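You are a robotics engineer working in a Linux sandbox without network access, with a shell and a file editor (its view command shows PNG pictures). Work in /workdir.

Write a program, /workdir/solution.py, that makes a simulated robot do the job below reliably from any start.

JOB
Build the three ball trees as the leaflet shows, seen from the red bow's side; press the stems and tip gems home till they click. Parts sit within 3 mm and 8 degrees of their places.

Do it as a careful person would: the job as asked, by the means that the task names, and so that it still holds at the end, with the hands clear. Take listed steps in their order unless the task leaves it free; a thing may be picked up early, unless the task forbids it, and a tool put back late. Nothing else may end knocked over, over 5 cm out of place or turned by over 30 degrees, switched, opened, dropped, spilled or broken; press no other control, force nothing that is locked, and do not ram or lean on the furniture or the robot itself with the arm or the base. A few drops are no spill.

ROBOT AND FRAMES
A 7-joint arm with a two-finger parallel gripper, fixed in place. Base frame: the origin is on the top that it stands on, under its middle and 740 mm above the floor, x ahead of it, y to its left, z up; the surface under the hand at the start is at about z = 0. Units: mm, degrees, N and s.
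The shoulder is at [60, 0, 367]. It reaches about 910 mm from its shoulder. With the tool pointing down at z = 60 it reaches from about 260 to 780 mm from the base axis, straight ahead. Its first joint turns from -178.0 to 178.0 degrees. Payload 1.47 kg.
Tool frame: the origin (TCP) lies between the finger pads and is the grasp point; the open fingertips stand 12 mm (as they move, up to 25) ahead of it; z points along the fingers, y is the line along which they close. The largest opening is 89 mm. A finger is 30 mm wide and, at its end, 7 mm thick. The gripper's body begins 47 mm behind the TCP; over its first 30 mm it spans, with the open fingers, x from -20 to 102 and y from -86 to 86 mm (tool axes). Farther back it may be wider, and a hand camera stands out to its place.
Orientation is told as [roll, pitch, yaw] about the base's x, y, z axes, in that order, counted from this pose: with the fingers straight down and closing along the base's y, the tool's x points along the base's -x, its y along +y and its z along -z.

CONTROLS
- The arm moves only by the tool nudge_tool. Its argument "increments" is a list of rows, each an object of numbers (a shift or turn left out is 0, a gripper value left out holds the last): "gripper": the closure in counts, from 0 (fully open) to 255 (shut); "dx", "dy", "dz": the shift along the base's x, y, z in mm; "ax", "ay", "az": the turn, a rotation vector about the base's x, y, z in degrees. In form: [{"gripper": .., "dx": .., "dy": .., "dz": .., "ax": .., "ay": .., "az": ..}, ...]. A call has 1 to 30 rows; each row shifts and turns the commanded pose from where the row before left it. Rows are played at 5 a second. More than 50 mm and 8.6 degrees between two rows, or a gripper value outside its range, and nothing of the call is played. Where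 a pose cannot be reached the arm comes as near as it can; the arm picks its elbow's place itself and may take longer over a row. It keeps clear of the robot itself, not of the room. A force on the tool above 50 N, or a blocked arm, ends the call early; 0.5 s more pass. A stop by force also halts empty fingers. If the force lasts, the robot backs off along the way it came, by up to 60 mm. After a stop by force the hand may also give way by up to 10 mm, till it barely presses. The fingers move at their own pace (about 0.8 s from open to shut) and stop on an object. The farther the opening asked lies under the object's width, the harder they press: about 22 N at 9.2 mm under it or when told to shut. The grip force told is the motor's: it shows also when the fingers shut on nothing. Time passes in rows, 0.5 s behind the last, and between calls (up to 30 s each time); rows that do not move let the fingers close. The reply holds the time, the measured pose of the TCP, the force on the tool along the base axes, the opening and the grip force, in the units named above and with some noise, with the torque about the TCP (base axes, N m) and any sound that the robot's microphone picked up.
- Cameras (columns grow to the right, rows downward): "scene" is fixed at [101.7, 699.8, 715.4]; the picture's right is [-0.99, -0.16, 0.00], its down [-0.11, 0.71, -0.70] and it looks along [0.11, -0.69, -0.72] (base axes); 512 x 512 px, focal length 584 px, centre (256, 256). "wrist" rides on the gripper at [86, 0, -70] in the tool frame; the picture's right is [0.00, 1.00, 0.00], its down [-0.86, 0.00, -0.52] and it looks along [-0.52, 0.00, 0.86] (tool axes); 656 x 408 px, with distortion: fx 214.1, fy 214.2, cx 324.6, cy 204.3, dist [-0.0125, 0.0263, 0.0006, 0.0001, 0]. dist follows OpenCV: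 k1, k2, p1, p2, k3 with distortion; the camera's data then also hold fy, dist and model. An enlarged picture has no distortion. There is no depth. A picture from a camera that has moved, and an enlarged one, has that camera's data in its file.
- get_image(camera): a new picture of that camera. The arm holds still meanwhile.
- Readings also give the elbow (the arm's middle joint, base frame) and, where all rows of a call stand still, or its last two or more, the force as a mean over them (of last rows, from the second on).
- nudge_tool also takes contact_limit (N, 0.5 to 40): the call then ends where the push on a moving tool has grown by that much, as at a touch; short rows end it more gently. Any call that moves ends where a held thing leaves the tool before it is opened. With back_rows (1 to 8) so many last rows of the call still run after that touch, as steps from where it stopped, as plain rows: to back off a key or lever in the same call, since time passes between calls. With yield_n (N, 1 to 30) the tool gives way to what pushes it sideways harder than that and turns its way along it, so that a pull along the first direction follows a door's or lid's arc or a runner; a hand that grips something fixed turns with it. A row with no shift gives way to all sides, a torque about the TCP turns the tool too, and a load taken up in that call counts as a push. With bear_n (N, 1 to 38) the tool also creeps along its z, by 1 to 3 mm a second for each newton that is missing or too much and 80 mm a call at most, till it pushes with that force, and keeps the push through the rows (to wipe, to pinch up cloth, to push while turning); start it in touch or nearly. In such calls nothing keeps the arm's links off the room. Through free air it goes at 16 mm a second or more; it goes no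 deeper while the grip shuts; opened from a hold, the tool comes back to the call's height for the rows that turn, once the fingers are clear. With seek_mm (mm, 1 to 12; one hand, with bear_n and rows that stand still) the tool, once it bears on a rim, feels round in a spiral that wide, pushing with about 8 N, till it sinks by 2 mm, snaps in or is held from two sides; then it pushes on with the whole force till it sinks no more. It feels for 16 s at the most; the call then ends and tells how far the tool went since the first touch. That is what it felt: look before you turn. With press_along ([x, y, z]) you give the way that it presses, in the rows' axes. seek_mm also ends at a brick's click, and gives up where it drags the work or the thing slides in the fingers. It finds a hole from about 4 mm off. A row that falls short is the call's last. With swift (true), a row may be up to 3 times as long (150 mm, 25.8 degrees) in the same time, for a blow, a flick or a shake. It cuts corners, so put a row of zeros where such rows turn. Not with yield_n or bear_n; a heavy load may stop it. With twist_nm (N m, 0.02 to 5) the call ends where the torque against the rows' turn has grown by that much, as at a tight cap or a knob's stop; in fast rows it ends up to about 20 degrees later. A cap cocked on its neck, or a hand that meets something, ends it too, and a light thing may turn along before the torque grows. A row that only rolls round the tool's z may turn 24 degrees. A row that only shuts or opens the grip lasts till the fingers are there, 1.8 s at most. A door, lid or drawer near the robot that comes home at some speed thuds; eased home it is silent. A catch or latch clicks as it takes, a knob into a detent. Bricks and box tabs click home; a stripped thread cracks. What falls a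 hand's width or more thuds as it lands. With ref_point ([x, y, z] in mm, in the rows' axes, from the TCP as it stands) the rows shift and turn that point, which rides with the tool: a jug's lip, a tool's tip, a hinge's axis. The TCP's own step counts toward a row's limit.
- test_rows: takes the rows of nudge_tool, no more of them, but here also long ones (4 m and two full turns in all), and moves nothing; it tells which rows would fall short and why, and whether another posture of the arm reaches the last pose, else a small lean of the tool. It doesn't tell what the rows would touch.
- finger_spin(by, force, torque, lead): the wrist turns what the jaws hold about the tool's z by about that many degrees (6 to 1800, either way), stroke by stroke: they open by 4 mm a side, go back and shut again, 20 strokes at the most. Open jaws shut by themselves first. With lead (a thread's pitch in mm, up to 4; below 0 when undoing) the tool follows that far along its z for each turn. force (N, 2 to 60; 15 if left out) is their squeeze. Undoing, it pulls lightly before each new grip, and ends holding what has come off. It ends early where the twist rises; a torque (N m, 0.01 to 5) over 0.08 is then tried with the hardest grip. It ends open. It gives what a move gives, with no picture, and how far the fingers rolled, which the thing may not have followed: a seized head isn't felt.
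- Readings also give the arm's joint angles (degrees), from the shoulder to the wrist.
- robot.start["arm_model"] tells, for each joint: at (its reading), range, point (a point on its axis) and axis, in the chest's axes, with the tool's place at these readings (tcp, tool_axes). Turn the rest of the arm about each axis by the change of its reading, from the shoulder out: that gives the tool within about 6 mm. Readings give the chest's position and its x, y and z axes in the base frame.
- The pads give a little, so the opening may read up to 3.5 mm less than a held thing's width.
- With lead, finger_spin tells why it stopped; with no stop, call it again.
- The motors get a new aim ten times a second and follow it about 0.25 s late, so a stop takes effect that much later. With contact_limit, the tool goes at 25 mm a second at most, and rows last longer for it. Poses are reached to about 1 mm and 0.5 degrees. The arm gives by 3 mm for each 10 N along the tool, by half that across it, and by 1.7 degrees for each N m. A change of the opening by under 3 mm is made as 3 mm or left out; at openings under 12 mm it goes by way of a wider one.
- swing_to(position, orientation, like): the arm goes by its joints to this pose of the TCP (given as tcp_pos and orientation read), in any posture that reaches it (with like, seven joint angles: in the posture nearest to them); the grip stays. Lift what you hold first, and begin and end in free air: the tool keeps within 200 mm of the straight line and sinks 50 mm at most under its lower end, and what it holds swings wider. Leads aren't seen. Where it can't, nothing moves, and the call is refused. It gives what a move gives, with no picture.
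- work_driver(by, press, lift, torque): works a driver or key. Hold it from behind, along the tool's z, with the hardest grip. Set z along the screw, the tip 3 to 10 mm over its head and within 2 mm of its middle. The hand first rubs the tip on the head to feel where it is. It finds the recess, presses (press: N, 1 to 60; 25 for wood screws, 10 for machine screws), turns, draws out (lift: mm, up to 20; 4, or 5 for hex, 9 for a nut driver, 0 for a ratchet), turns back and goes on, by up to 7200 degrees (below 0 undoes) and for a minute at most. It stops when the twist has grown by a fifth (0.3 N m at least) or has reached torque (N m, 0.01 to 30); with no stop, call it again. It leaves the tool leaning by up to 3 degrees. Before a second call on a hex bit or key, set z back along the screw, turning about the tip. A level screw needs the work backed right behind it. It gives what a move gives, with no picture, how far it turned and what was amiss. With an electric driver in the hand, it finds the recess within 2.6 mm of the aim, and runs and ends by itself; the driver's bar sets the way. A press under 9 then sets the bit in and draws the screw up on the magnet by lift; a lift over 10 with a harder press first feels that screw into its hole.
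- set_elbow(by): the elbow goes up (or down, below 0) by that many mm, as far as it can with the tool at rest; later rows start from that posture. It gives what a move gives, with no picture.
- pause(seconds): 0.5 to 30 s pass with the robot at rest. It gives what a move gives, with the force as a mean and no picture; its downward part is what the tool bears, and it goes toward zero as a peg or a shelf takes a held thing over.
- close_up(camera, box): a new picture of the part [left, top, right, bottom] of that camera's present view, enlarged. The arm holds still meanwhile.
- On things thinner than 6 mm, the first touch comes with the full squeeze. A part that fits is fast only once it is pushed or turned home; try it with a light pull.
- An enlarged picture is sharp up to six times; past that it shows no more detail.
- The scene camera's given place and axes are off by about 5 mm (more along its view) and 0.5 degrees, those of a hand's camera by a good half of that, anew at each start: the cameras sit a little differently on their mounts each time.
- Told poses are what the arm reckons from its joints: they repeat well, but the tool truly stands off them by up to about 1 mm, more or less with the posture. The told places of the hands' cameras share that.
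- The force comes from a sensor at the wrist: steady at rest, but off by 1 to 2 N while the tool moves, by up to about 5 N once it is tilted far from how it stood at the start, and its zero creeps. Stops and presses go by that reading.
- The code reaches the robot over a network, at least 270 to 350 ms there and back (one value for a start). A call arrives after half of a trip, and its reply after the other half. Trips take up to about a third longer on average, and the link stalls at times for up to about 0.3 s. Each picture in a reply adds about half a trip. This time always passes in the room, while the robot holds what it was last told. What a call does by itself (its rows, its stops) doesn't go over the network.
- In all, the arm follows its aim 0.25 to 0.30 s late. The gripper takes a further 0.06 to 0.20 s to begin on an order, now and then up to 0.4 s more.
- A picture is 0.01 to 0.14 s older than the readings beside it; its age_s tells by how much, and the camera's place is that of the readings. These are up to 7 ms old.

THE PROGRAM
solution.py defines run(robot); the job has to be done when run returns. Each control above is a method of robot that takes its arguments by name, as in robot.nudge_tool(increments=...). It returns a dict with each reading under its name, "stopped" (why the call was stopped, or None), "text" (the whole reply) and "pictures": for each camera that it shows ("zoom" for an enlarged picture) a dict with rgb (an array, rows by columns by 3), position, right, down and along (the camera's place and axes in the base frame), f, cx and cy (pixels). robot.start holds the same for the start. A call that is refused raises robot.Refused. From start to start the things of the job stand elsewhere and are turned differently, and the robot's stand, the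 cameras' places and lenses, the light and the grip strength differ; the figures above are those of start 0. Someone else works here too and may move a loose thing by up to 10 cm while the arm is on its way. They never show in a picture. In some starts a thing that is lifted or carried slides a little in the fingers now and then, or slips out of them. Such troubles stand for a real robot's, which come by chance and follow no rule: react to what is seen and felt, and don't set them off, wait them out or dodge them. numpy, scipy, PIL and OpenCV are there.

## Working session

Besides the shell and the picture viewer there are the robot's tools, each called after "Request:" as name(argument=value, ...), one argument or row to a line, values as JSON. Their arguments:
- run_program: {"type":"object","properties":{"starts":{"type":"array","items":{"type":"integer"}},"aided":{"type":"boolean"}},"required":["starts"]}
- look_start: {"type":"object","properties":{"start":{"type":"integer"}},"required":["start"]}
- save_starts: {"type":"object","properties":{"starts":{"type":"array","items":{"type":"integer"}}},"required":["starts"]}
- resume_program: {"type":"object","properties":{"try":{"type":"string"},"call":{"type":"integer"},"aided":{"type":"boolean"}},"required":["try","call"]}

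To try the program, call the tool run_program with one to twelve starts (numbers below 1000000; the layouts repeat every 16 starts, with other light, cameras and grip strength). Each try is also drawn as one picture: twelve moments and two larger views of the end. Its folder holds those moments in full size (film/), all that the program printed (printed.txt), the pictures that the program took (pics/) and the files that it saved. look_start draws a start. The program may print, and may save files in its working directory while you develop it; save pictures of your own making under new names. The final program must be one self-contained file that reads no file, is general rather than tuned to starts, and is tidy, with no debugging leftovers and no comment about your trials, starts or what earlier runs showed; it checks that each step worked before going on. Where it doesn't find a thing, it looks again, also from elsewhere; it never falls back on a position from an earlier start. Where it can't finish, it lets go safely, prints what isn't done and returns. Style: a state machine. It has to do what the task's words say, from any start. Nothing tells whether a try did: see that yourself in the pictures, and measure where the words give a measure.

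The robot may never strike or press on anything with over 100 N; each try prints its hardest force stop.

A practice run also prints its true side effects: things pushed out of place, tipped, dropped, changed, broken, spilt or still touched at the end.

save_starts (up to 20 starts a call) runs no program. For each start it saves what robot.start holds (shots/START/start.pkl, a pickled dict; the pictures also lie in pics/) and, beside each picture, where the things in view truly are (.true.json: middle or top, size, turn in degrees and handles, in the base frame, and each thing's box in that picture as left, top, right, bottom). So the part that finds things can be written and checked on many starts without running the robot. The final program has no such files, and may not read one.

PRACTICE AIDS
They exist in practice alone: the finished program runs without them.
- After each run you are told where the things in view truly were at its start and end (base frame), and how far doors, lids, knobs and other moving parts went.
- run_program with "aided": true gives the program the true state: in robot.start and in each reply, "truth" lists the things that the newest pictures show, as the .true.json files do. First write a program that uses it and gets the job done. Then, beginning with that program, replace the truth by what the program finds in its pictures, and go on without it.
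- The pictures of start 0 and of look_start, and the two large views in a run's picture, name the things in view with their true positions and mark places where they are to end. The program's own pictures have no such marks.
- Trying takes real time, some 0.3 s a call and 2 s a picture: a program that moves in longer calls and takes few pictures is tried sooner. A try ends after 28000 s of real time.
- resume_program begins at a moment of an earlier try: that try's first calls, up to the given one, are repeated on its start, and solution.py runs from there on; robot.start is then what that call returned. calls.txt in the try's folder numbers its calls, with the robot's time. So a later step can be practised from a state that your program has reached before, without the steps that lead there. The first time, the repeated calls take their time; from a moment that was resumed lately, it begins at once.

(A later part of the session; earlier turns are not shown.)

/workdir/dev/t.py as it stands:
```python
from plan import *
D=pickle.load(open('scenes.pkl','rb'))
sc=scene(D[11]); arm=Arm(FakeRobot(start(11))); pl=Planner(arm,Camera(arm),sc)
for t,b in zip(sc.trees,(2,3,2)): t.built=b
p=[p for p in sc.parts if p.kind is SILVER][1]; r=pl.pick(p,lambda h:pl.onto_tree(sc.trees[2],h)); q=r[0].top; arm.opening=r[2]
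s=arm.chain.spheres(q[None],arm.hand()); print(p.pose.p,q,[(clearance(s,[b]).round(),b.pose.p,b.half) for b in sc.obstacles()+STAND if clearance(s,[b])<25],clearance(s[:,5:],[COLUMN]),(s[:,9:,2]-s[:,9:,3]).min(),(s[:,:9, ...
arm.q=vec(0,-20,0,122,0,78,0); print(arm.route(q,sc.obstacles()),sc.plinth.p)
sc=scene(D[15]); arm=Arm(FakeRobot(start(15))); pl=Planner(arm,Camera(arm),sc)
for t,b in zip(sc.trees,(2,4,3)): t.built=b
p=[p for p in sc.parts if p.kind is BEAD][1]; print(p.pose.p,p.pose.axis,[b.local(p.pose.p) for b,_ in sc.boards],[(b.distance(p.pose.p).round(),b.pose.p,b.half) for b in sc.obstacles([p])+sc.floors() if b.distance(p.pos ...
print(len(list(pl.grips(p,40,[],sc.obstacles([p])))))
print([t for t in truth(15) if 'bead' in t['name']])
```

Request:
run_program(
  starts=[1600,1603,1606,1611,1612,1615,70001,70002,70005,500008,500009,500013],
)

```text
start 1600: the program ran to its end; ended at 1243 s after 525 calls; force stops 0; side effects: none; picture: runs/022_start1600/film.png
truly, at the start (base frame, mm): tree plinth middle [309.0, -115.0, 23.0], turned -133.0 degrees; trunk sleeve middle [154.0, 224.0, 12.0], turned 91.0 degrees; drilled white ball middle [254.0, -408.0, 27.0], turned 106.0 degrees; trunk sleeve middle [179.0, 157.0, 12.0], turned 4.0 degrees; drilled silver ball middle [207.0, -343.0, 32.0], turned 24.0 degrees; spacer bead middle [330.0, -401.0, 15.0], turned -127.0 degrees; drilled white ball middle [250.0, -590.0, 19.0], turned -87.0 degrees; trunk sleeve middle [324.0, 196.0, 20.0], turned -70.0 degrees; drilled silver ball middle [415.0, -416.0, 32.0], turned 139.0 degrees; spacer bead middle [330.0, -498.0, 15.0], turned 119.0 degrees; short stem middle [233.0, 235.0, 53.0], turned -90.0 degrees; tip gem middle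 [163.0, 367.0, 13.0], turned 130.0 degrees; tall stem middle [318.0, 235.0, 84.0], turned -90.0 degrees; tip gem middle [301.0, 375.0, 21.0], turned -124.0 degrees; medium stem middle [403.0, 235.0, 65.0], turned -90.0 degrees; tip gem middle [414.0, 161.0, 12.0], turned -1.0 degrees
truly, at the end (base frame, mm): tree plinth middle [309.0, -115.0, 23.0], turned -133.0 degrees; trunk sleeve middle [366.0, -57.0, 54.0], turned -110.0 degrees; drilled white ball middle [367.0, -57.0, 85.0], turned 166.0 degrees; trunk sleeve middle [255.0, -176.0, 54.0], turned 56.0 degrees; drilled silver ball middle [255.0, -177.0, 90.0], turned 36.0 degrees; spacer bead middle [255.0, -177.0, 121.0], turned -101.0 degrees; drilled white ball middle [311.0, -117.0, 146.0], turned -45.0 degrees; trunk sleeve middle [312.0, -117.0, 54.0], turned -7.0 degrees; drilled silver ball middle [311.0, -117.0, 90.0], turned 94.0 degrees; spacer bead middle [311.0, -117.0, 121.0], turned 143.0 degrees; tip gem middle [367.0, -57.0, 117.0], turned -68.0 degrees; tall stem middle [311.0, -117.0, 98.0], turned -174.0 degrees; tip gem middle [311.0, -117.0, 179.0], turned 136.0 degrees; tip gem middle [255.0, -177.0, 142.0], turned -74.0 degrees; ball board middle [311.0, -410.0, 18.0], turned -78.0 degrees; leaflet middle [566.0, -47.0, 133.0], turned -93.0 degrees
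> set_aside 51
pick: the fingers did not close on the purple gem
> recover 110
inspect: no purple gem is to be made out where one was seen
> recover 112
> search 112
> press 122
 [4, 6, 5] real 1864 cpu 171

start 1603: the simulator could not run this start; take another

start 1606: the program ran to its end; ended at 1182 s after 533 calls; force stops 0; side effects: none; picture: runs/022_start1606/film.png
truly, at the start (base frame, mm): tree plinth middle [306.0, 233.0, 23.0], turned -90.0 degrees; trunk sleeve middle [86.0, 495.0, 12.0], turned -39.0 degrees; drilled white ball middle [350.0, -81.0, 27.0], turned 134.0 degrees; trunk sleeve middle [262.0, 449.0, 20.0], turned 77.0 degrees; drilled silver ball middle [242.0, -95.0, 32.0], turned -95.0 degrees; spacer bead middle [352.0, -174.0, 15.0], turned -179.0 degrees; drilled white ball middle [420.0, -259.0, 27.0], turned -29.0 degrees; trunk sleeve middle [318.0, 444.0, 20.0], turned -85.0 degrees; drilled silver ball middle [272.0, -206.0, 32.0], turned -152.0 degrees; spacer bead middle [349.0, -249.0, 15.0], turned 125.0 degrees; short stem middle [233.0, 485.0, 53.0], turned -90.0 degrees; tip gem middle [67.0, 627.0, 13.0], turned -50.0 degrees; tall stem middle [318.0, 485.0, 84.0], turned -90.0 degrees; tip gem middle [300.0, 676.0, 11.0], turned 70.0 degrees; medium stem middle [403.0, 485.0, 65.0], turned -90.0 degrees; tip gem middle [207.0, 655.0, 13.0], turned -142.0 degrees
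truly, at the end (base frame, mm): tree plinth middle [306.0, 233.0, 23.0], turned -90.0 degrees; trunk sleeve middle [310.0, 314.0, 54.0], turned -79.0 degrees; drilled white ball middle [309.0, 232.0, 146.0], turned 164.0 degrees; trunk sleeve middle [309.0, 151.0, 54.0], turned -161.0 degrees; drilled silver ball middle [308.0, 151.0, 90.0], turned -58.0 degrees; spacer bead middle [309.0, 151.0, 121.0], turned -127.0 degrees; drilled white ball middle [310.0, 315.0, 85.0], turned 14.0 degrees; trunk sleeve middle [310.0, 233.0, 54.0], turned -131.0 degrees; drilled silver ball middle [309.0, 232.0, 90.0], turned -86.0 degrees; spacer bead middle [310.0, 233.0, 121.0], turned -151.0 degrees; tip gem middle [310.0, 315.0, 117.0], turned -79.0 degrees; tip gem middle [309.0, 233.0, 179.0], turned 107.0 degrees; tip gem middle [309.0, 151.0, 142.0], turned 156.0 degrees; leaflet middle [539.0, 195.0, 133.0], turned -87.0 degrees; stem board middle [318.0, 540.0, 18.0], turned -90.0 degrees
pick: the spacer bead has moved
> recover 83
inspect: no spacer bead is to be made out where one was seen
> recover 85
> search 85
> set_aside 126
> press 133
 [4, 6, 5] real 1873 cpu 167

start 1611: the program ran to its end; ended at 1173 s after 506 calls; force stops 0; side effects: none; picture: runs/022_start1611/film.png
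truly, at the start (base frame, mm): tree plinth middle [331.0, -99.0, 23.0], turned 10.0 degrees; trunk sleeve middle [557.0, 269.0, 20.0], turned 109.0 degrees; drilled white ball middle [183.0, -278.0, 27.0], turned -129.0 degrees; trunk sleeve middle [646.0, 312.0, 20.0], turned 15.0 degrees; drilled silver ball middle [117.0, -224.0, 32.0], turned -129.0 degrees; spacer bead middle [205.0, -351.0, 15.0], turned 54.0 degrees; drilled white ball middle [25.0, -298.0, 27.0], turned -147.0 degrees; trunk sleeve middle [678.0, 175.0, 20.0], turned 65.0 degrees; drilled silver ball middle [115.0, -375.0, 32.0], turned -148.0 degrees; spacer bead middle [249.0, -298.0, 15.0], turned -171.0 degrees; short stem middle [543.0, 213.0, 53.0], turned -135.0 degrees; tip gem middle [508.0, 360.0, 13.0], turned 35.0 degrees; tall stem middle [603.0, 153.0, 84.0], turned -135.0 degrees; tip gem middle [686.0, 287.0, 21.0], turned 139.0 degrees; medium stem middle [663.0, 93.0, 65.0], turned -135.0 degrees; tip gem middle [466.0, 178.0, 11.0], turned 123.0 degrees
truly, at the end (base frame, mm): tree plinth middle [331.0, -99.0, 23.0], turned 10.0 degrees; trunk sleeve middle [249.0, -109.0, 54.0], turned 31.0 degrees; drilled white ball middle [249.0, -109.0, 85.0], turned -102.0 degrees; trunk sleeve middle [330.0, -97.0, 54.0], turned 103.0 degrees; drilled silver ball middle [411.0, -83.0, 90.0], turned 166.0 degrees; spacer bead middle [331.0, -96.0, 121.0], turned 98.0 degrees; drilled white ball middle [331.0, -96.0, 146.0], turned -19.0 degrees; trunk sleeve middle [411.0, -83.0, 54.0], turned 37.0 degrees; drilled silver ball middle [330.0, -97.0, 90.0], turned -77.0 degrees; spacer bead middle [411.0, -83.0, 121.0], turned -130.0 degrees; tip gem middle [250.0, -110.0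, 117.0], turned -46.0 degrees; tip gem middle [331.0, -96.0, 179.0], turned 113.0 degrees; tip gem middle [411.0, -83.0, 142.0], turned 137.0 degrees; leaflet middle [572.0, -228.0, 133.0], turned -130.0 degrees; ball board middle [145.0, -324.0, 18.0], turned -129.0 degrees
> press 111
 [4, 6, 5] real 1845 cpu 164

start 1612: the program ran to its end; ended at 1055 s after 484 calls; force stops 0; side effects: none; picture: runs/022_start1612/film.png
truly, at the start (base frame, mm): tree plinth middle [314.0, 77.0, 23.0], turned -50.0 degrees; trunk sleeve middle [101.0, 411.0, 12.0], turned -6.0 degrees; drilled white ball middle [313.0, -236.0, 27.0], turned 71.0 degrees; trunk sleeve middle [269.0, 387.0, 20.0], turned 72.0 degrees; drilled silver ball middle [208.0, -243.0, 32.0], turned 0.0 degrees; spacer bead middle [383.0, -306.0, 15.0], turned 112.0 degrees; trunk sleeve middle [263.0, 446.0, 20.0], turned -178.0 degrees; drilled silver ball middle [320.0, -377.0, 32.0], turned -147.0 degrees; spacer bead middle [396.0, -385.0, 15.0], turned 26.0 degrees; short stem middle [233.0, 335.0, 53.0], turned -90.0 degrees; tip gem middle [169.0, 340.0, 13.0], turned 55.0 degrees; tall stem middle [318.0, 335.0, 84.0], turned -90.0 degrees; tip gem middle [375.0, 400.0, 21.0], turned -125.0 degrees; medium stem middle [403.0, 335.0, 65.0], turned -90.0 degrees; tip gem middle [403.0, 458.0, 21.0], turned -90.0 degrees; stem board middle [318.0, 390.0, 18.0], turned -90.0 degrees
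truly, at the end (base frame, mm): tree plinth middle [314.0, 77.0, 23.0], turned -49.0 degrees; trunk sleeve middle [370.0, 17.0, 54.0], turned -98.0 degrees; drilled white ball middle [263.0, 141.0, 85.0], turned -171.0 degrees; trunk sleeve middle [317.0, 79.0, 54.0], turned 20.0 degrees; drilled silver ball middle [369.0, 17.0, 90.0], turned 74.0 degrees; spacer bead middle [316.0, 79.0, 121.0], turned 163.0 degrees; drilled white ball middle [317.0, 80.0, 146.0], turned 2.0 degrees; trunk sleeve middle [263.0, 141.0, 54.0], turned 155.0 degrees; drilled silver ball middle [316.0, 78.0, 90.0], turned -94.0 degrees; spacer bead middle [370.0, 17.0, 121.0], turned 82.0 degrees; tip gem middle [263.0, 141.0, 117.0], turned 85.0 degrees; tip gem middle [316.0, 79.0, 179.0], turned -147.0 degrees; tip gem middle [370.0, 17.0, 142.0], turned -123.0 degrees; leaflet middle [561.0, 25.0, 133.0], turned -96.0 degrees; stem board middle [318.0, 390.0, 18.0], turned -90.0 degrees
pick: the white ball has moved
> recover 93
inspect: no white ball is to be made out where one was seen
> recover 95
> search 95
 [4, 6, 5] real 1772 cpu 160

start 1615: the program ran to its end; ended at 1406 s after 625 calls; force stops 0; side effects: none; picture: runs/022_start1615/film.png
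truly, at the start (base frame, mm): tree plinth middle [377.0, -80.0, 23.0], turned -104.0 degrees; trunk sleeve middle [532.0, 260.0, 20.0], turned 12.0 degrees; trunk sleeve middle [511.0, 139.0, 12.0], turned -48.0 degrees; drilled silver ball middle [116.0, -215.0, 32.0], turned -136.0 degrees; spacer bead middle [286.0, -323.0, 12.0], turned -57.0 degrees; drilled white ball middle [223.0, -276.0, 27.0], turned -142.0 degrees; trunk sleeve middle [605.0, 211.0, 20.0], turned 153.0 degrees; drilled silver ball middle [94.0, -410.0, 32.0], turned -124.0 degrees; spacer bead middle [56.0, -275.0, 15.0], turned -10.0 degrees; short stem middle [543.0, 213.0, 53.0], turned -135.0 degrees; tip gem middle [537.0, 352.0, 13.0], turned -77.0 degrees; tall stem middle [603.0, 153.0, 84.0], turned -135.0 degrees; tip gem middle [711.0, 245.0, 21.0], turned 47.0 degrees; medium stem middle [663.0, 93.0, 65.0], turned -135.0 degrees; tip gem middle [630.0, 258.0, 21.0], turned 74.0 degrees; stem board middle [642.0, 192.0, 18.0], turned -135.0 degrees
truly, at the end (base frame, mm): tree plinth middle [377.0, -80.0, 23.0], turned -104.0 degrees; trunk sleeve middle [380.0, -81.0, 54.0], turned -88.0 degrees; drilled white ball middle [380.0, -81.0, 146.0], turned 81.0 degrees; trunk sleeve middle [360.0, -160.0, 54.0], turned 19.0 degrees; drilled silver ball middle [360.0, -160.0, 90.0], turned -108.0 degrees; spacer bead middle [380.0, -81.0, 121.0], turned 132.0 degrees; drilled white ball middle [400.0, -2.0, 85.0], turned -104.0 degrees; trunk sleeve middle [401.0, -2.0, 54.0], turned 123.0 degrees; drilled silver ball middle [381.0, -82.0, 90.0], turned -85.0 degrees; spacer bead middle [360.0, -161.0, 121.0], turned -130.0 degrees; tip gem middle [401.0, -2.0, 117.0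], turned -123.0 degrees; tip gem middle [380.0, -81.0, 179.0], turned -174.0 degrees; tip gem middle [360.0, -160.0, 142.0], turned 28.0 degrees; leaflet middle [615.0, -199.0, 133.0], turned -135.0 degrees; ball board middle [131.0, -319.0, 18.0], turned -136.0 degrees
> search 19
inspect: no silver ball is to be made out where one was seen
> recover 71
> search 71
pick: the silver ball has moved
> recover 77
inspect: no silver ball is to be made out where one was seen
> recover 79
> search 79
> set_aside 99
> search 120
HEARD thud
STOP the held thing left the tool; the commanded pose is now the measured one [646.7, 60.9, 291.4] 0.0
carry: a swing was stopped: the held thing left the tool; the commanded pose is now the measured one
 [4, 6, 5] real 2010 cpu 175

start 70001: the program ran to its end; ended at 1020 s after 470 calls; force stops 0; side effects: none; picture: runs/022_start70001/film.png
truly, at the start (base frame, mm): tree plinth middle [308.0, 178.0, 23.0], turned -73.0 degrees; trunk sleeve middle [112.0, 417.0, 12.0], turned 79.0 degrees; drilled white ball middle [316.0, -231.0, 27.0], turned -70.0 degrees; trunk sleeve middle [281.0, 393.0, 20.0], turned -1.0 degrees; drilled silver ball middle [263.0, -142.0, 32.0], turned -132.0 degrees; spacer bead middle [408.0, -206.0, 15.0], turned 81.0 degrees; drilled white ball middle [231.0, -399.0, 19.0], turned -146.0 degrees; trunk sleeve middle [327.0, 356.0, 12.0], turned -6.0 degrees; drilled silver ball middle [338.0, -326.0, 32.0], turned -28.0 degrees; spacer bead middle [406.0, -307.0, 15.0], turned 26.0 degrees; short stem middle [231.0, 434.0, 53.0], turned -92.0 degrees; tip gem middle [212.0, 536.0, 21.0], turned -163.0 degrees; tall stem middle [316.0, 431.0, 84.0], turned -92.0 degrees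; tip gem middle [267.0, 522.0, 21.0], turned 114.0 degrees; medium stem middle [401.0, 427.0, 65.0], turned -92.0 degrees; tip gem middle [233.0, 395.0, 21.0], turned 99.0 degrees
truly, at the end (base frame, mm): tree plinth middle [308.0, 178.0, 23.0], turned -73.0 degrees; trunk sleeve middle [286.0, 258.0, 54.0], turned 36.0 degrees; drilled white ball middle [287.0, 258.0, 85.0], turned 50.0 degrees; trunk sleeve middle [312.0, 179.0, 54.0], turned -62.0 degrees; drilled silver ball middle [311.0, 180.0, 90.0], turned -115.0 degrees; spacer bead middle [335.0, 101.0, 121.0], turned 134.0 degrees; drilled white ball middle [311.0, 179.0, 146.0], turned -41.0 degrees; trunk sleeve middle [335.0, 101.0, 54.0], turned -27.0 degrees; drilled silver ball middle [335.0, 101.0, 90.0], turned 74.0 degrees; spacer bead middle [311.0, 179.0, 121.0], turned 93.0 degrees; tip gem middle [287.0, 258.0, 117.0], turned 173.0 degrees; tip gem middle [311.0, 179.0, 179.0], turned 88.0 degrees; tip gem middle [335.0, 101.0, 142.0], turned 49.0 degrees; leaflet middle [578.0, 175.0, 133.0], turned -90.0 degrees; stem board middle [319.0, 485.0, 18.0], turned -92.0 degrees
 [4, 6, 5] real 1712 cpu 153

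start 70002: the simulator could not run this start; take another

start 70005: the program ran to its end; ended at 1724 s after 803 calls; force stops 0; side effects: tree short gem on the floor; picture: runs/022_start70005/film.png
truly, at the start (base frame, mm): tree plinth middle [285.0, 140.0, 23.0], turned 59.0 degrees; trunk sleeve middle [155.0, 434.0, 12.0], turned 104.0 degrees; drilled white ball middle [281.0, -139.0, 27.0], turned 24.0 degrees; trunk sleeve middle [288.0, 493.0, 20.0], turned 104.0 degrees; drilled silver ball middle [221.0, -291.0, 32.0], turned 164.0 degrees; spacer bead middle [408.0, -122.0, 11.0], turned 47.0 degrees; drilled white ball middle [371.0, -475.0, 21.0], turned -17.0 degrees; trunk sleeve middle [362.0, 498.0, 20.0], turned 36.0 degrees; drilled silver ball middle [309.0, -251.0, 32.0], turned -92.0 degrees; spacer bead middle [376.0, -226.0, 15.0], turned -149.0 degrees; short stem middle [233.0, 435.0, 53.0], turned -90.0 degrees; tip gem middle [191.0, 582.0, 21.0], turned 76.0 degrees; tall stem middle [318.0, 435.0, 84.0], turned -90.0 degrees; tip gem middle [232.0, 398.0, 21.0], turned 1.0 degrees; medium stem middle [403.0, 435.0, 65.0], turned -90.0 degrees; tip gem middle [269.0, 570.0, 21.0], turned 19.0 degrees
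truly, at the end (base frame, mm): tree plinth middle [285.0, 140.0, 23.0], turned 59.0 degrees; trunk sleeve middle [324.0, 212.0, 54.0], turned -79.0 degrees; drilled white ball middle [240.0, 72.0, 85.0], turned 101.0 degrees; trunk sleeve middle [282.0, 142.0, 54.0], turned 65.0 degrees; drilled silver ball middle [324.0, 212.0, 90.0], turned -95.0 degrees; spacer bead middle [324.0, 213.0, 121.0], turned 98.0 degrees; drilled white ball middle [282.0, 142.0, 146.0], turned 176.0 degrees; trunk sleeve middle [240.0, 71.0, 54.0], turned -17.0 degrees; drilled silver ball middle [282.0, 142.0, 90.0], turned 44.0 degrees; spacer bead middle [282.0, 142.0, 121.0], turned -84.0 degrees; short stem middle [240.0, 71.0, 67.0], turned -165.0 degrees; tall stem middle [282.0, 142.0, 98.0], turned -114.0 degrees; tip gem middle [241.0, 406.0, 23.0], turned 5.0 degrees; tip gem middle [324.0, 213.0, 142.0], turned -23.0 degrees; leaflet middle [543.0, 149.0, 133.0], turned -81.0 degrees; stem board middle [318.0, 490.0, 18.0], turned -90.0 degrees
pick: the trunk sleeve has moved
> recover 44
inspect: no trunk sleeve is to be made out where one was seen
> recover 46
> search 46
HEARD thud
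STOP stopped in row 5: the held thing left the tool; the commanded pose is now the measured one [187.6, 585.8, 237.9] 0.0
pick: the part has left the fingers
> recover 108
HEARD thud, thud, thud
> lose 108
> search 108
> search 111
> search 124
 [3, 5, 5] real 2252 cpu 248

start 500008: the program did not end by itself; ended at 61 s after 36 calls; force stops 0; side effects: none; picture: runs/022_start500008/film.png
truly, at the start (base frame, mm): tree plinth middle [253.0, 165.0, 23.0], turned -97.0 degrees; trunk sleeve middle [12.0, 456.0, 12.0], turned 19.0 degrees; drilled white ball middle [247.0, -72.0, 19.0], turned 92.0 degrees; trunk sleeve middle [287.0, 522.0, 20.0], turned 88.0 degrees; drilled silver ball middle [183.0, -203.0, 32.0], turned -54.0 degrees; spacer bead middle [365.0, -249.0, 15.0], turned -173.0 degrees; drilled white ball middle [333.0, -53.0, 19.0], turned 82.0 degrees; trunk sleeve middle [326.0, 445.0, 20.0], turned 97.0 degrees; drilled silver ball middle [262.0, -281.0, 32.0], turned 34.0 degrees; spacer bead middle [326.0, -207.0, 15.0], turned 128.0 degrees; short stem middle [183.0, 485.0, 53.0], turned -90.0 degrees; tip gem middle [145.0, 606.0, 21.0], turned 88.0 degrees; tall stem middle [268.0, 485.0, 84.0], turned -90.0 degrees; tip gem middle [307.0, 582.0, 21.0], turned -10.0 degrees; medium stem middle [353.0, 485.0, 65.0], turned -90.0 degrees; tip gem middle [372.0, 626.0, 21.0], turned -73.0 degrees
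truly, at the end (base frame, mm): tree plinth middle [253.0, 165.0, 23.0], turned -97.0 degrees; trunk sleeve middle [12.0, 456.0, 12.0], turned 19.0 degrees; drilled white ball middle [247.0, -72.0, 19.0], turned 92.0 degrees; trunk sleeve middle [287.0, 522.0, 20.0], turned 88.0 degrees; drilled silver ball middle [183.0, -203.0, 32.0], turned -54.0 degrees; spacer bead middle [365.0, -249.0, 15.0], turned -173.0 degrees; drilled white ball middle [333.0, -53.0, 19.0], turned 82.0 degrees; trunk sleeve middle [326.0, 445.0, 20.0], turned 97.0 degrees; drilled silver ball middle [262.0, -281.0, 32.0], turned 34.0 degrees; spacer bead middle [326.0, -207.0, 15.0], turned 128.0 degrees; short stem middle [183.0, 485.0, 53.0], turned -90.0 degrees; tip gem middle [145.0, 606.0, 21.0], turned 88.0 degrees; tall stem middle [268.0, 485.0, 84.0], turned -90.0 degrees; tip gem middle [307.0, 582.0, 21.0], turned -10.0 degrees; medium stem middle [353.0, 485.0, 65.0], turned -90.0 degrees; tip gem middle [372.0, 626.0, 21.0], turned -73.0 degrees

start 500009: the simulator could not run this start; take another

start 500013: the simulator could not run this start; take another
```

```bash
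cd /workdir; ls runs | grep 022; ls -la runs/022_start500008 runs/022_start1603 2>&1 | head -30; cat runs/022_start500008/printed.txt; tail -5 runs/022_start500008/full.txt; tail -3 runs/022_start500008/calls.txt; dmesg 2>/dev/null | tail -5; cat /sys/fs/cgroup/memory.max /sys/fs/cgroup/memory.events 2>/dev/null; df -h /workdir | tail -1
```

```text
022_start1600
022_start1603
022_start1606
022_start1611
022_start1612
022_start1615
022_start500008
022_start500009
022_start500013
022_start70001
022_start70002
022_start70005
runs/022_start1603:
total 132
drwxr-xr-x  4 agent agent   4096 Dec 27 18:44 .
drwxr-xr-x 64 agent agent   4096 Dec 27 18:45 ..
drwxr-xr-x  2 agent agent   4096 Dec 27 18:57 .link
-rw-r--r--  1 agent agent    962 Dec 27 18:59 full.txt
drwxr-xr-x  2 agent agent   4096 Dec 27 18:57 pics
-rw-r--r--  1 agent agent      0 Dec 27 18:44 printed.txt
-rw-r--r--  1 agent agent 110786 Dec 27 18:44 solution.py

runs/022_start500008:
total 1372
drwxr-xr-x  4 agent agent    4096 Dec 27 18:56 .
drwxr-xr-x 64 agent agent    4096 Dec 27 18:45 ..
-rw-r--r--  1 agent agent     669 Jan  1  1970 calls.txt
drwxr-xr-x  2 agent agent    4096 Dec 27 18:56 film
-rw-r--r--  1 agent agent 1262810 Jan  1  1970 film.png
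-rw-r--r--  1 agent agent     441 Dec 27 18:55 full.txt
drwxr-xr-x  2 agent agent    4096 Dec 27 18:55 pics
-rw-r--r--  1 agent agent       0 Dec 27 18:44 printed.txt
-rw-r--r--  1 agent agent  110786 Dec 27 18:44 solution.py
    [14 calibrate]
    [15 calibrate]
    [16 calibrate]
  plinth [255.92 165.07  42.5 ] -96.5 [-0.53 -1.48 -2.83]
  stock trunk sleeve [array([ 12., 458.,  15.]), array([327., 449.,  15.]), array([285., 527.,  15.])]
34 52.5 s close_up
35 60.0 s swing_to
36 60.7 s close_up
/dev/vda        252G  4.5G   77G   6% /
```

```bash
cd /workdir && for s in 1615 70005; do echo == $s; grep -v '^    [\[l]' runs/022_start$s/full.txt | grep -n -B8 -A22 'HEARD thud$' | cut -c1-190; done; grep -v '^    [\[l]' runs/022_start70005/full.txt | tail -22 | cut -c1-200
```

```text
== 1615
183-  hold [-0.46 -0.19  0.57] [-0.02  0.46 -0.19] 0.78 24.4
184-  fit sight [ 0.41  0.04 -0.  ] 0.74
185-  sight True [81.1   0.09  0.  ]
186-  fit bears [ 0.19 -0.59  1.41] 0.78
187---- teal gem middle 1204
188-  located [710.43 243.99  22.29] 0.0 0.77 0.18
189-  plan (0.2, array([ 0. ,  0. , 15.8]), 0, 'slant', 0, 40)
190-  fit pick [0.36 0.98 0.01] 0.79
191:HEARD thud
192-STOP the held thing left the tool; the commanded pose is now the measured one [646.7, 60.9, 291.4] 0.0
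193-carry: a swing was stopped: the held thing left the tool; the commanded pose is now the measured one
194-> recover 157
195-> lose 157
196-> search 157
197-  stock teal gem [array([553.,  50.,  15.])]
198---- teal gem middle 1257
199-  located [554.99  51.58  12.74] 128.0 0.69 0.2
200-  plan (3.7, array([ 2.82,  0.  , 21.83]), 110, 'slant', 20, 40)
201-  fit pick [ 0.    0.74 -0.02] 0.83
202-  way True (0.6, 0.0)
203-  hold [ 1.48 -0.83  1.07] [-0.41 -8.12  0.  ] 0.61 24.8
204-  way False (0.6, 0.0)
205-> set_aside 165
206-  way True (5.5, 0.0)
207---- teal gem middle 1320
208-  located [ 111.12 -405.37   22.09] 90.0 0.68 0.17
209-  plan (1.6, array([ 3. ,  0. , 16.8]), 90, 'slant', 2, 40)
210-  fit pick [ 0.58 -0.37  0.01] 0.77
211-  way True (0.7, 0.0)
212-  hold [-0.3  -0.4   0.64] [-0.47 -0.29 -0.02] 0.71 24.8
213-  hold [-0.04  0.11 -0.36] [-0.39  0.31  0.02] 0.74 24.8
== 70005
142-  hold [-0.11  0.48  0.03] [ 0.12 -0.04  0.11] 0.68 40.8
143-  fit sight [-0.22  0.03 -0.  ] 0.68
144-  sight True [-0.11  0.06  0.  ]
145-  fit bears [-0.02 -0.18  0.17] 0.86
146---- pink gem left 962
147-  located [191.99 581.04  22.52] 0.0 0.75 0.19
148-  plan (2.4, array([-1.03,  0.  , 15.98]), -20, 'slant', 20, 40)
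149-  fit pick [-0.02  0.2   0.01] 0.8
150:HEARD thud
151-STOP stopped in row 5: the held thing left the tool; the commanded pose is now the measured one [187.6, 585.8, 237.9] 0.0
152-pick: the part has left the fingers
153-> recover 108
154-HEARD thud, thud, thud
155-> lose 108
156-> search 108
157-  stock pink gem []
158---- pink gem left 1019
159-> search 111
160-  stock pink gem []
161---- pink gem left 1061
162-> search 124
163-  stock pink gem []
164---- pink gem left 1118
165-> search 138
166-  stock pink gem []
167---- pink gem left 1152
168-> search 149
169-  stock pink gem []
170---- pink gem left 1195
171-> search 162
172-  stock pink gem []
  plan None
  plan None
prepare: there is no way to grip the teal gem
> recover 271
--- teal gem middle 1666
  located [241.83 405.07  23.98] 48.0 0.88 0.27
  plan None
  plan None
  plan None
  plan None
  plan None
  plan None
prepare: there is no way to grip the teal gem
> recover 273
--- teal gem middle 1674
> search 273
  stock teal gem [array([243., 407.,  15.])]
> give_up 286
  fit bears [0.36 0.2  0.71] 0.75
left tree: not done, it lacks pink gem
middle tree: not done, it lacks teal gem
right tree: done
```

View /workdir/runs/022_start70005/film.png

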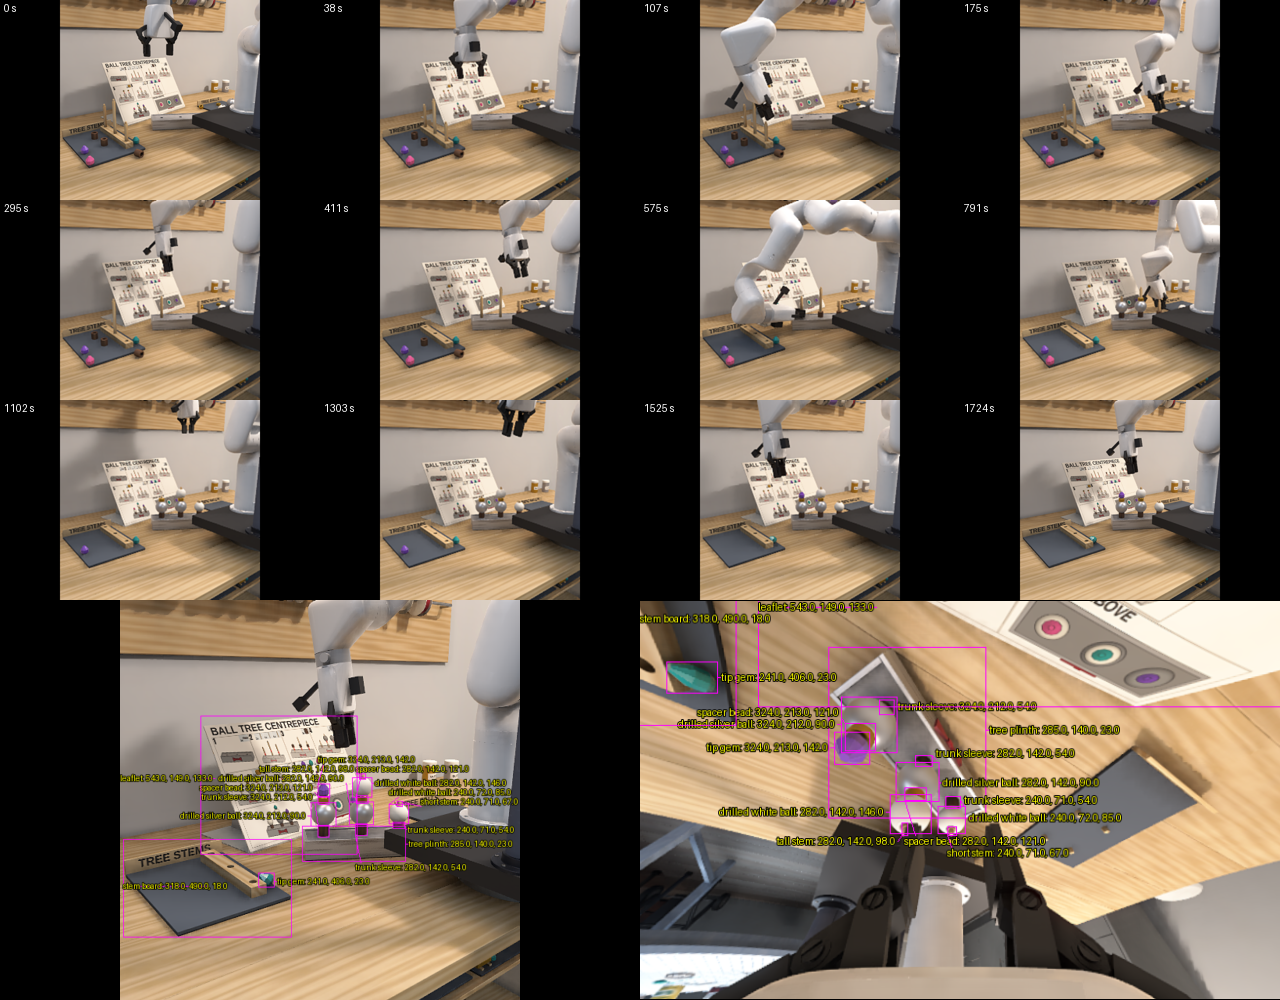

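```bash
cd /workdir && grep -v '^    l' runs/022_start70005/full.txt | grep -A12 -m2 -- '--- teal' | cut -c1-150; grep -m1 'stock teal' runs/022_start70005/full.txt; grep 'pick\]' runs/022_start70005/full.txt | tail -3; ls -la runs/022_start70005; tail -3 runs/022_start1603/full.txt runs/022_start70002/full.txt runs/022_start500009/full.txt runs/022_start500013/full.txt
```

```text
--- teal gem middle 1457
    [221 inspect]
    [222 inspect]
  located [233.04 397.26  22.58] 0.0 0.74 0.17
  plan (1.6, array([-4.52, -0.  , 15.85]), -10, 'slant', 10, 40)
    [223 pick]
  fit pick [-0.46  0.11 -0.01] 0.82
STOP stopped in row 1: the held thing left the tool; the commanded pose is now the measured one [232.6, 390.0, 73.6] 0.0
pick: the part has left the fingers
> recover 224
> lose 224
> search 224
    [224 search]
--
--- teal gem middle 1509
    [227 inspect]
    [228 inspect]
  located [241.88 405.16  24.29] 48.0 0.85 0.23
  plan None
  plan None
  plan None
  plan None
  plan None
  plan None
prepare: there is no way to grip the teal gem
> recover 229
--- teal gem middle 1516
  stock teal gem [array([234., 398.,  15.])]
    [107 pick]
    [216 pick]
    [223 pick]
total 95856
drwxr-xr-x  4 agent agent     4096 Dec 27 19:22 .
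drwxr-xr-x 64 agent agent     4096 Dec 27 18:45 ..
-rw-r--r--  1 agent agent    17585 Jan  1  1970 calls.txt
drwxr-xr-x  2 agent agent     4096 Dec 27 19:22 film
-rw-r--r--  1 agent agent  1318176 Jan  1  1970 film.png
-rw-r--r--  1 agent agent    17746 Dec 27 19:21 full.txt
-rw-r--r--  1 agent agent 96557709 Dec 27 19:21 log.pkl
drwxr-xr-x  2 agent agent    20480 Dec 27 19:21 pics
-rw-r--r--  1 agent agent      418 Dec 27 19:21 printed.txt
-rw-r--r--  1 agent agent   110786 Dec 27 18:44 solution.py
-rw-r--r--  1 agent agent    81443 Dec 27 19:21 states.pkltail: option used in invalid context -- 3
```

```bash
cd /workdir && cat > dev/holds.py <<'E'
import glob,re,sys,numpy as np
for f in sorted(sum((glob.glob(f'/workdir/runs/{a}*/full.txt') for a in sys.argv[1:]),[])):
    kind=None;tag=None
    for l in open(f):
        if l.startswith('---'): kind=l[4:].strip()
        m=re.match(r'    \[(\d+) (\w+)\]',l)
        if m: tag=m.groups()
        if l.startswith('  hold'):
            v=[float(x) for x in re.findall(r'-?\d+\.?\d*(?:e-?\d+)?',l)]
            if np.hypot(v[0],v[2])>2 or np.linalg.norm(v[3:6])>4: print(f.split('/')[-2][9:],kind,*tag,l.strip()[5:])
E
python dev/holds.py 022; for s in 1603 70002 500009 500013; do tail -n2 runs/022_start$s/full.txt | cut -c1-100; ls -la --time-style=full-iso runs/022_start$s/full.txt | cut -c30-80; done; grep -h 'hold\|^---' runs/022_start70005/full.txt | cut -c1-90 | head -48
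```

```text
1606 trunk sleeve right 441 51 hover [-1.64  0.22 -0.36] [ 0.07  9.53 -0.02] 0.62 23.5
1606 trunk sleeve right 441 53 hover [ 0.31  0.2  -2.5 ] [-0.02 -8.46  0.01] 0.95 23.5
1606 purple gem right 957 119 hover [0.04 0.68 2.49] [-0.17 -0.25  0.76] 0.78 24.4
1611 purple gem right 1003 107 hover [ 1.41 -0.76  1.46] [-0.14  0.15 -0.33] 0.78 24.8
1615 teal gem middle 1257 163 hover [ 1.48 -0.83  1.07] [-0.41 -8.12  0.  ] 0.61 24.8
  plan (1.9, array([ 7.87,  0.  , 24.6 ]), -20, 'slant', 20, 28)
    [19 pick]
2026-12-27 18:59:29.155084382 +0000 runs/022_start1
  plinth [301.13 146.34  43.74] -105.1 [ 0.24  1.99 -4.99]
  stock trunk sleeve [array([405., 497.,  15.]), array([360., 572.,  15.]), array([213., 578.,  15.]
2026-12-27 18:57:02.547079023 +0000 runs/022_start7
  plan (1.4, array([ 3.99,  0.  , 25.64]), -10, 'slant', 10, 28)
    [19 pick]
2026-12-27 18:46:04.899054987 +0000 runs/022_start5
    [13 calibrate]
    [14 calibrate]
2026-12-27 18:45:17.931053270 +0000 runs/022_start5
--- short stem left 67
  hold [0.06 0.09 0.15] [ 0.17  0.49 -0.07] 0.89 12.0
  hold [-0.03  0.27 -0.32] [-0.22 -0.6   0.07] 0.93 12.0
--- medium stem right 238
  hold [-0.22  0.22  0.52] [0.11 0.27 0.  ] 0.69 12.0
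  hold [-0.13  0.34 -0.1 ] [-0.18 -0.58  0.  ] 0.85 12.0
--- tall stem middle 295
  hold [ 1.23  0.22 -0.25] [ 0.33 -0.61 -0.  ] 0.73 12.0
  hold [-0.49  0.61  0.18] [-0.39 -0.26  0.05] 0.93 12.0
--- trunk sleeve left 353
  hold [ 0.62  0.25 -0.29] [-0.17  0.23  0.06] 0.83 24.0
  hold [ 0.09 -0.13 -0.26] [-0.08  0.2   0.03] 0.86 24.0
--- trunk sleeve middle 413
--- trunk sleeve middle 437
--- trunk sleeve middle 457
  hold [ 1.03  0.3  -0.51] [-0.    1.52 -0.  ] 0.8 23.7
  hold [ 0.67  0.87 -1.01] [ 0.17  1.24 -0.08] 0.86 23.7
--- trunk sleeve right 518
  hold [-0.43 -0.67  1.73] [0.03 0.39 0.19] 0.98 23.7
  hold [ 0.2  -0.02 -0.34] [0.02 0.04 0.12] 0.98 23.7
--- silver ball middle 584
  hold [-0.21  1.1   0.23] [-0.1   1.28  0.05] 0.66 51.2
  hold [-0.57 -0.18  0.16] [-0.02  1.54  0.01] 0.8 51.2
--- silver ball right 648
  hold [-0.35  1.07  0.32] [-0.21  0.8   0.  ] 0.77 51.2
  hold [-0.51 -0.3  -0.14] [-0.24 -0.08  0.  ] 0.83 51.2
--- spacer bead middle 708
  hold [ 0.52  0.87 -0.24] [-0.12  0.2   0.03] 0.93 24.0
  hold [-0.05 -0.14 -0.26] [-0.11  0.13  0.03] 0.93 24.0
--- spacer bead right 764
  hold [-0.52  0.28 -0.86] [-0.11  0.52 -0.02] 0.95 23.7
  hold [ 0.72 -0.01  0.01] [ 0.02 -0.02  0.  ] 0.95 23.7
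--- white ball left 819
  hold [-0.62  1.08 -1.41] [-0.07  0.8   0.03] 0.72 41.3
  hold [-0.08 -0.34 -0.09] [-0.08  0.63  0.03] 0.72 41.3
--- white ball middle 895
  hold [-0.89  0.29 -0.86] [ 0.22 -0.66  0.19] 0.63 40.8
  hold [-0.11  0.48  0.03] [ 0.12 -0.04  0.11] 0.68 40.8
--- pink gem left 962
--- pink gem left 1019
--- pink gem left 1061
--- pink gem left 1118
--- pink gem left 1152
--- pink gem left 1195
--- pink gem left 1256
--- pink gem left 1289
--- pink gem left 1335
--- purple gem right 1393
```

```bash
cd /workdir
cat dev/plan.py dev/inj.py dev/inj_lib.py dev/build.sh; cat /tmp/t.py
```

```text
from lib import *
import sys
class FakeRobot:
    def __init__(s,st): s.start=st
def lean_of(hold): return round(math.degrees(math.atan2(hold.axis[0],-hold.axis[2])))
def scene(d):
    sc=Scene(); sc.plinth=Pose(*d['plinth']); sc.leaflet=d['leaflet'] and Pose(*d['leaflet']); sc.boards=[(Pose(p,R),r) for p,R,r in d['boards']]
    sc.parts=[Part(KINDS[n],Pose(p,R)) for n,p,R in d['parts']]
    for t,b in zip(sc.trees,d.get('built',(0,0,0))): t.built=b
    return sc
def state(run,name,k=-1):
    f=glob.glob(f'/workdir/runs/{run}*')[0]; d=[d for n,d in pickle.load(open(f+'/states.pkl','rb')) if n==name][k]
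    sc=scene(d); arm=Arm(FakeRobot(start(int(f.split('start')[1])%16))); arm.q,arm.pose,arm.opening=d['q'],Pose(*d['pose']),d['opening']; arm.aim=arm.pose
    return d,sc,arm,Planner(arm,Camera(arm),sc)
def hop(arm,sc,q):
    r=arm.route(q,sc.obstacles()); arm.q=q; arm.pose=arm.aim=arm.pose_of(q); return '!NOROUTE' if r is None else '+'*(len(r)-1)
def one(arm,pl,sc,p,tree):
    kind=p.kind; tilt=round(float(angle_between(p.pose.axis,UP))); t=f'{kind.name[:3]}/{tilt}'
    for stage in range(4):
        B=sc.obstacles([p]); r=pl.pick(p,False,lambda h:pl.onto_tree(tree,h),[],B); direct=r is not None
        r=r or pl.pick(p,False,lambda h:pl.onto_board(kind,h),[],B) or pl.pick(p,True,lambda h:pl.onto_board(kind,h),[],B); 
        if r is None: sc.parts.remove(p); return t+f' NONE{p.pose.p.round()}'
        arm.opening=r[2]; t+=hop(arm,sc,r[0].top); sc.parts.remove(p); arm.opening=2*kind.radius; arm.load=placed(kind.spheres(),r[1])
        up=arm.chain.follow(arm.q,arm.pose,arm.cruise_pose(r[0].goal,arm.hand()))
        if up is not None: arm.q=up[-1]
        w=next(pl.onto_tree(tree,r[1],1.5) if direct else pl.onto_board(kind,r[1],1),None)
        if w is None: arm.load=np.zeros((0,4)); return t+' NOWAY'
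        t+=f':{r[0].cost:.1f},s{angle_between(r[0].goal.axis,-UP):.0f},l{lean_of(r[1])}'+(f',d{w.drop:.0f}' if w.drop>4 else '')+hop(arm,sc,w.top); arm.load=np.zeros((0,4))
        if direct: return t
        p=Part(kind,w.goal@r[1]); sc.parts.append(p); t+=f'>ASIDE{angle_between(p.pose.axis,UP):.0f}'
    sc.parts.remove(p); return t+' LOOP'
if __name__=='__main__':
    D=pickle.load(open('scenes.pkl','rb'))
    for s in ([int(a) for a in sys.argv[1:]] or sorted(D)):
        sc=scene(D[s]); arm=Arm(FakeRobot(start(s))); pl=Planner(arm,Camera(arm),sc); t0=time.time(); out=[]
        while sc.next_step():
            tree,kind=sc.next_step(); parts=[p for p in sc.parts if p.kind is kind]
            if parts: out.append(one(arm,pl,sc,parts[0],tree))
            tree.built+=1
        print(s,round(time.time()-t0),' '.join(out),flush=True)
def _drop(x=None, y=None, tilt=4):
    def f(b):
        a = b.arm; g = a.aim
        if x is not None: g = Pose([x, y, g.p[2]], turn([tilt, tilt, 0]) @ g.R)
        a.glide(g); b.robot.nudge_tool(increments=[{'gripper': 90}]); a.read(b.robot.nudge_tool(increments=[{'gripper': 255}]))
        raise Setback('injected drop')
    return f
def _rel(k):
    def f(b):
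        p = b.arm.aim.p; t = b.scene.plinth.p; q = p + (t - p) * k
        _drop(q[0], q[1], 9)(b)
    return f
for _k, _s in (('short stem', .5), ('tall stem', .6), ('trunk sleeve', .5), ('silver ball', .4), ('spacer bead', .5), ('white ball', 0.1), ('teal gem', .5)): INJECT[('carry', _k)] = [_rel(_s)]
def _drop(x=None, y=None, tilt=4):
    def f(b):
        a = b.arm; g = a.aim
        if x is not None: g = Pose([x, y, g.p[2]], turn([tilt, tilt, 0]) @ g.R)
        a.glide(g); b.robot.nudge_tool(increments=[{'gripper': 90}]); a.read(b.robot.nudge_tool(increments=[{'gripper': 255}]))
        raise Setback('injected drop')
    return f
#!/bin/bash
cd /workdir; if [ "$1" = final ]; then cat src/*.py > solution.py; else cat src/*.py dev/tap.py $1 > solution.py; fi; python3 -m py_compile solution.py; python3 -m pyflakes solution.py 2>/dev/null; true
import sys; sys.path.insert(0,'/workdir/dev')
from plan import *
for run,ks in (('020_start27',range(1,8)),('020_start19',[1])):
  for k in ks:
    d,sc,arm,pl=state(run,'prepare',k); tree=[t for t in sc.trees if t.name==d['tree']][0]; kind=tree.kinds[0]
    p=[p for p in sc.parts if p.kind is kind and abs(p.pose.axis[2])<.1 and p.pose.p[2]!=10]
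    if not p: continue
    p=p[0]; print(p.pose.p,p.pose.axis,sc.table)
    t=time.time(); print(len(list(pl.grips(p,False,28,[],sc.obstacles([p])))), one(arm,pl,sc,p,tree), round(time.time()-t))
```

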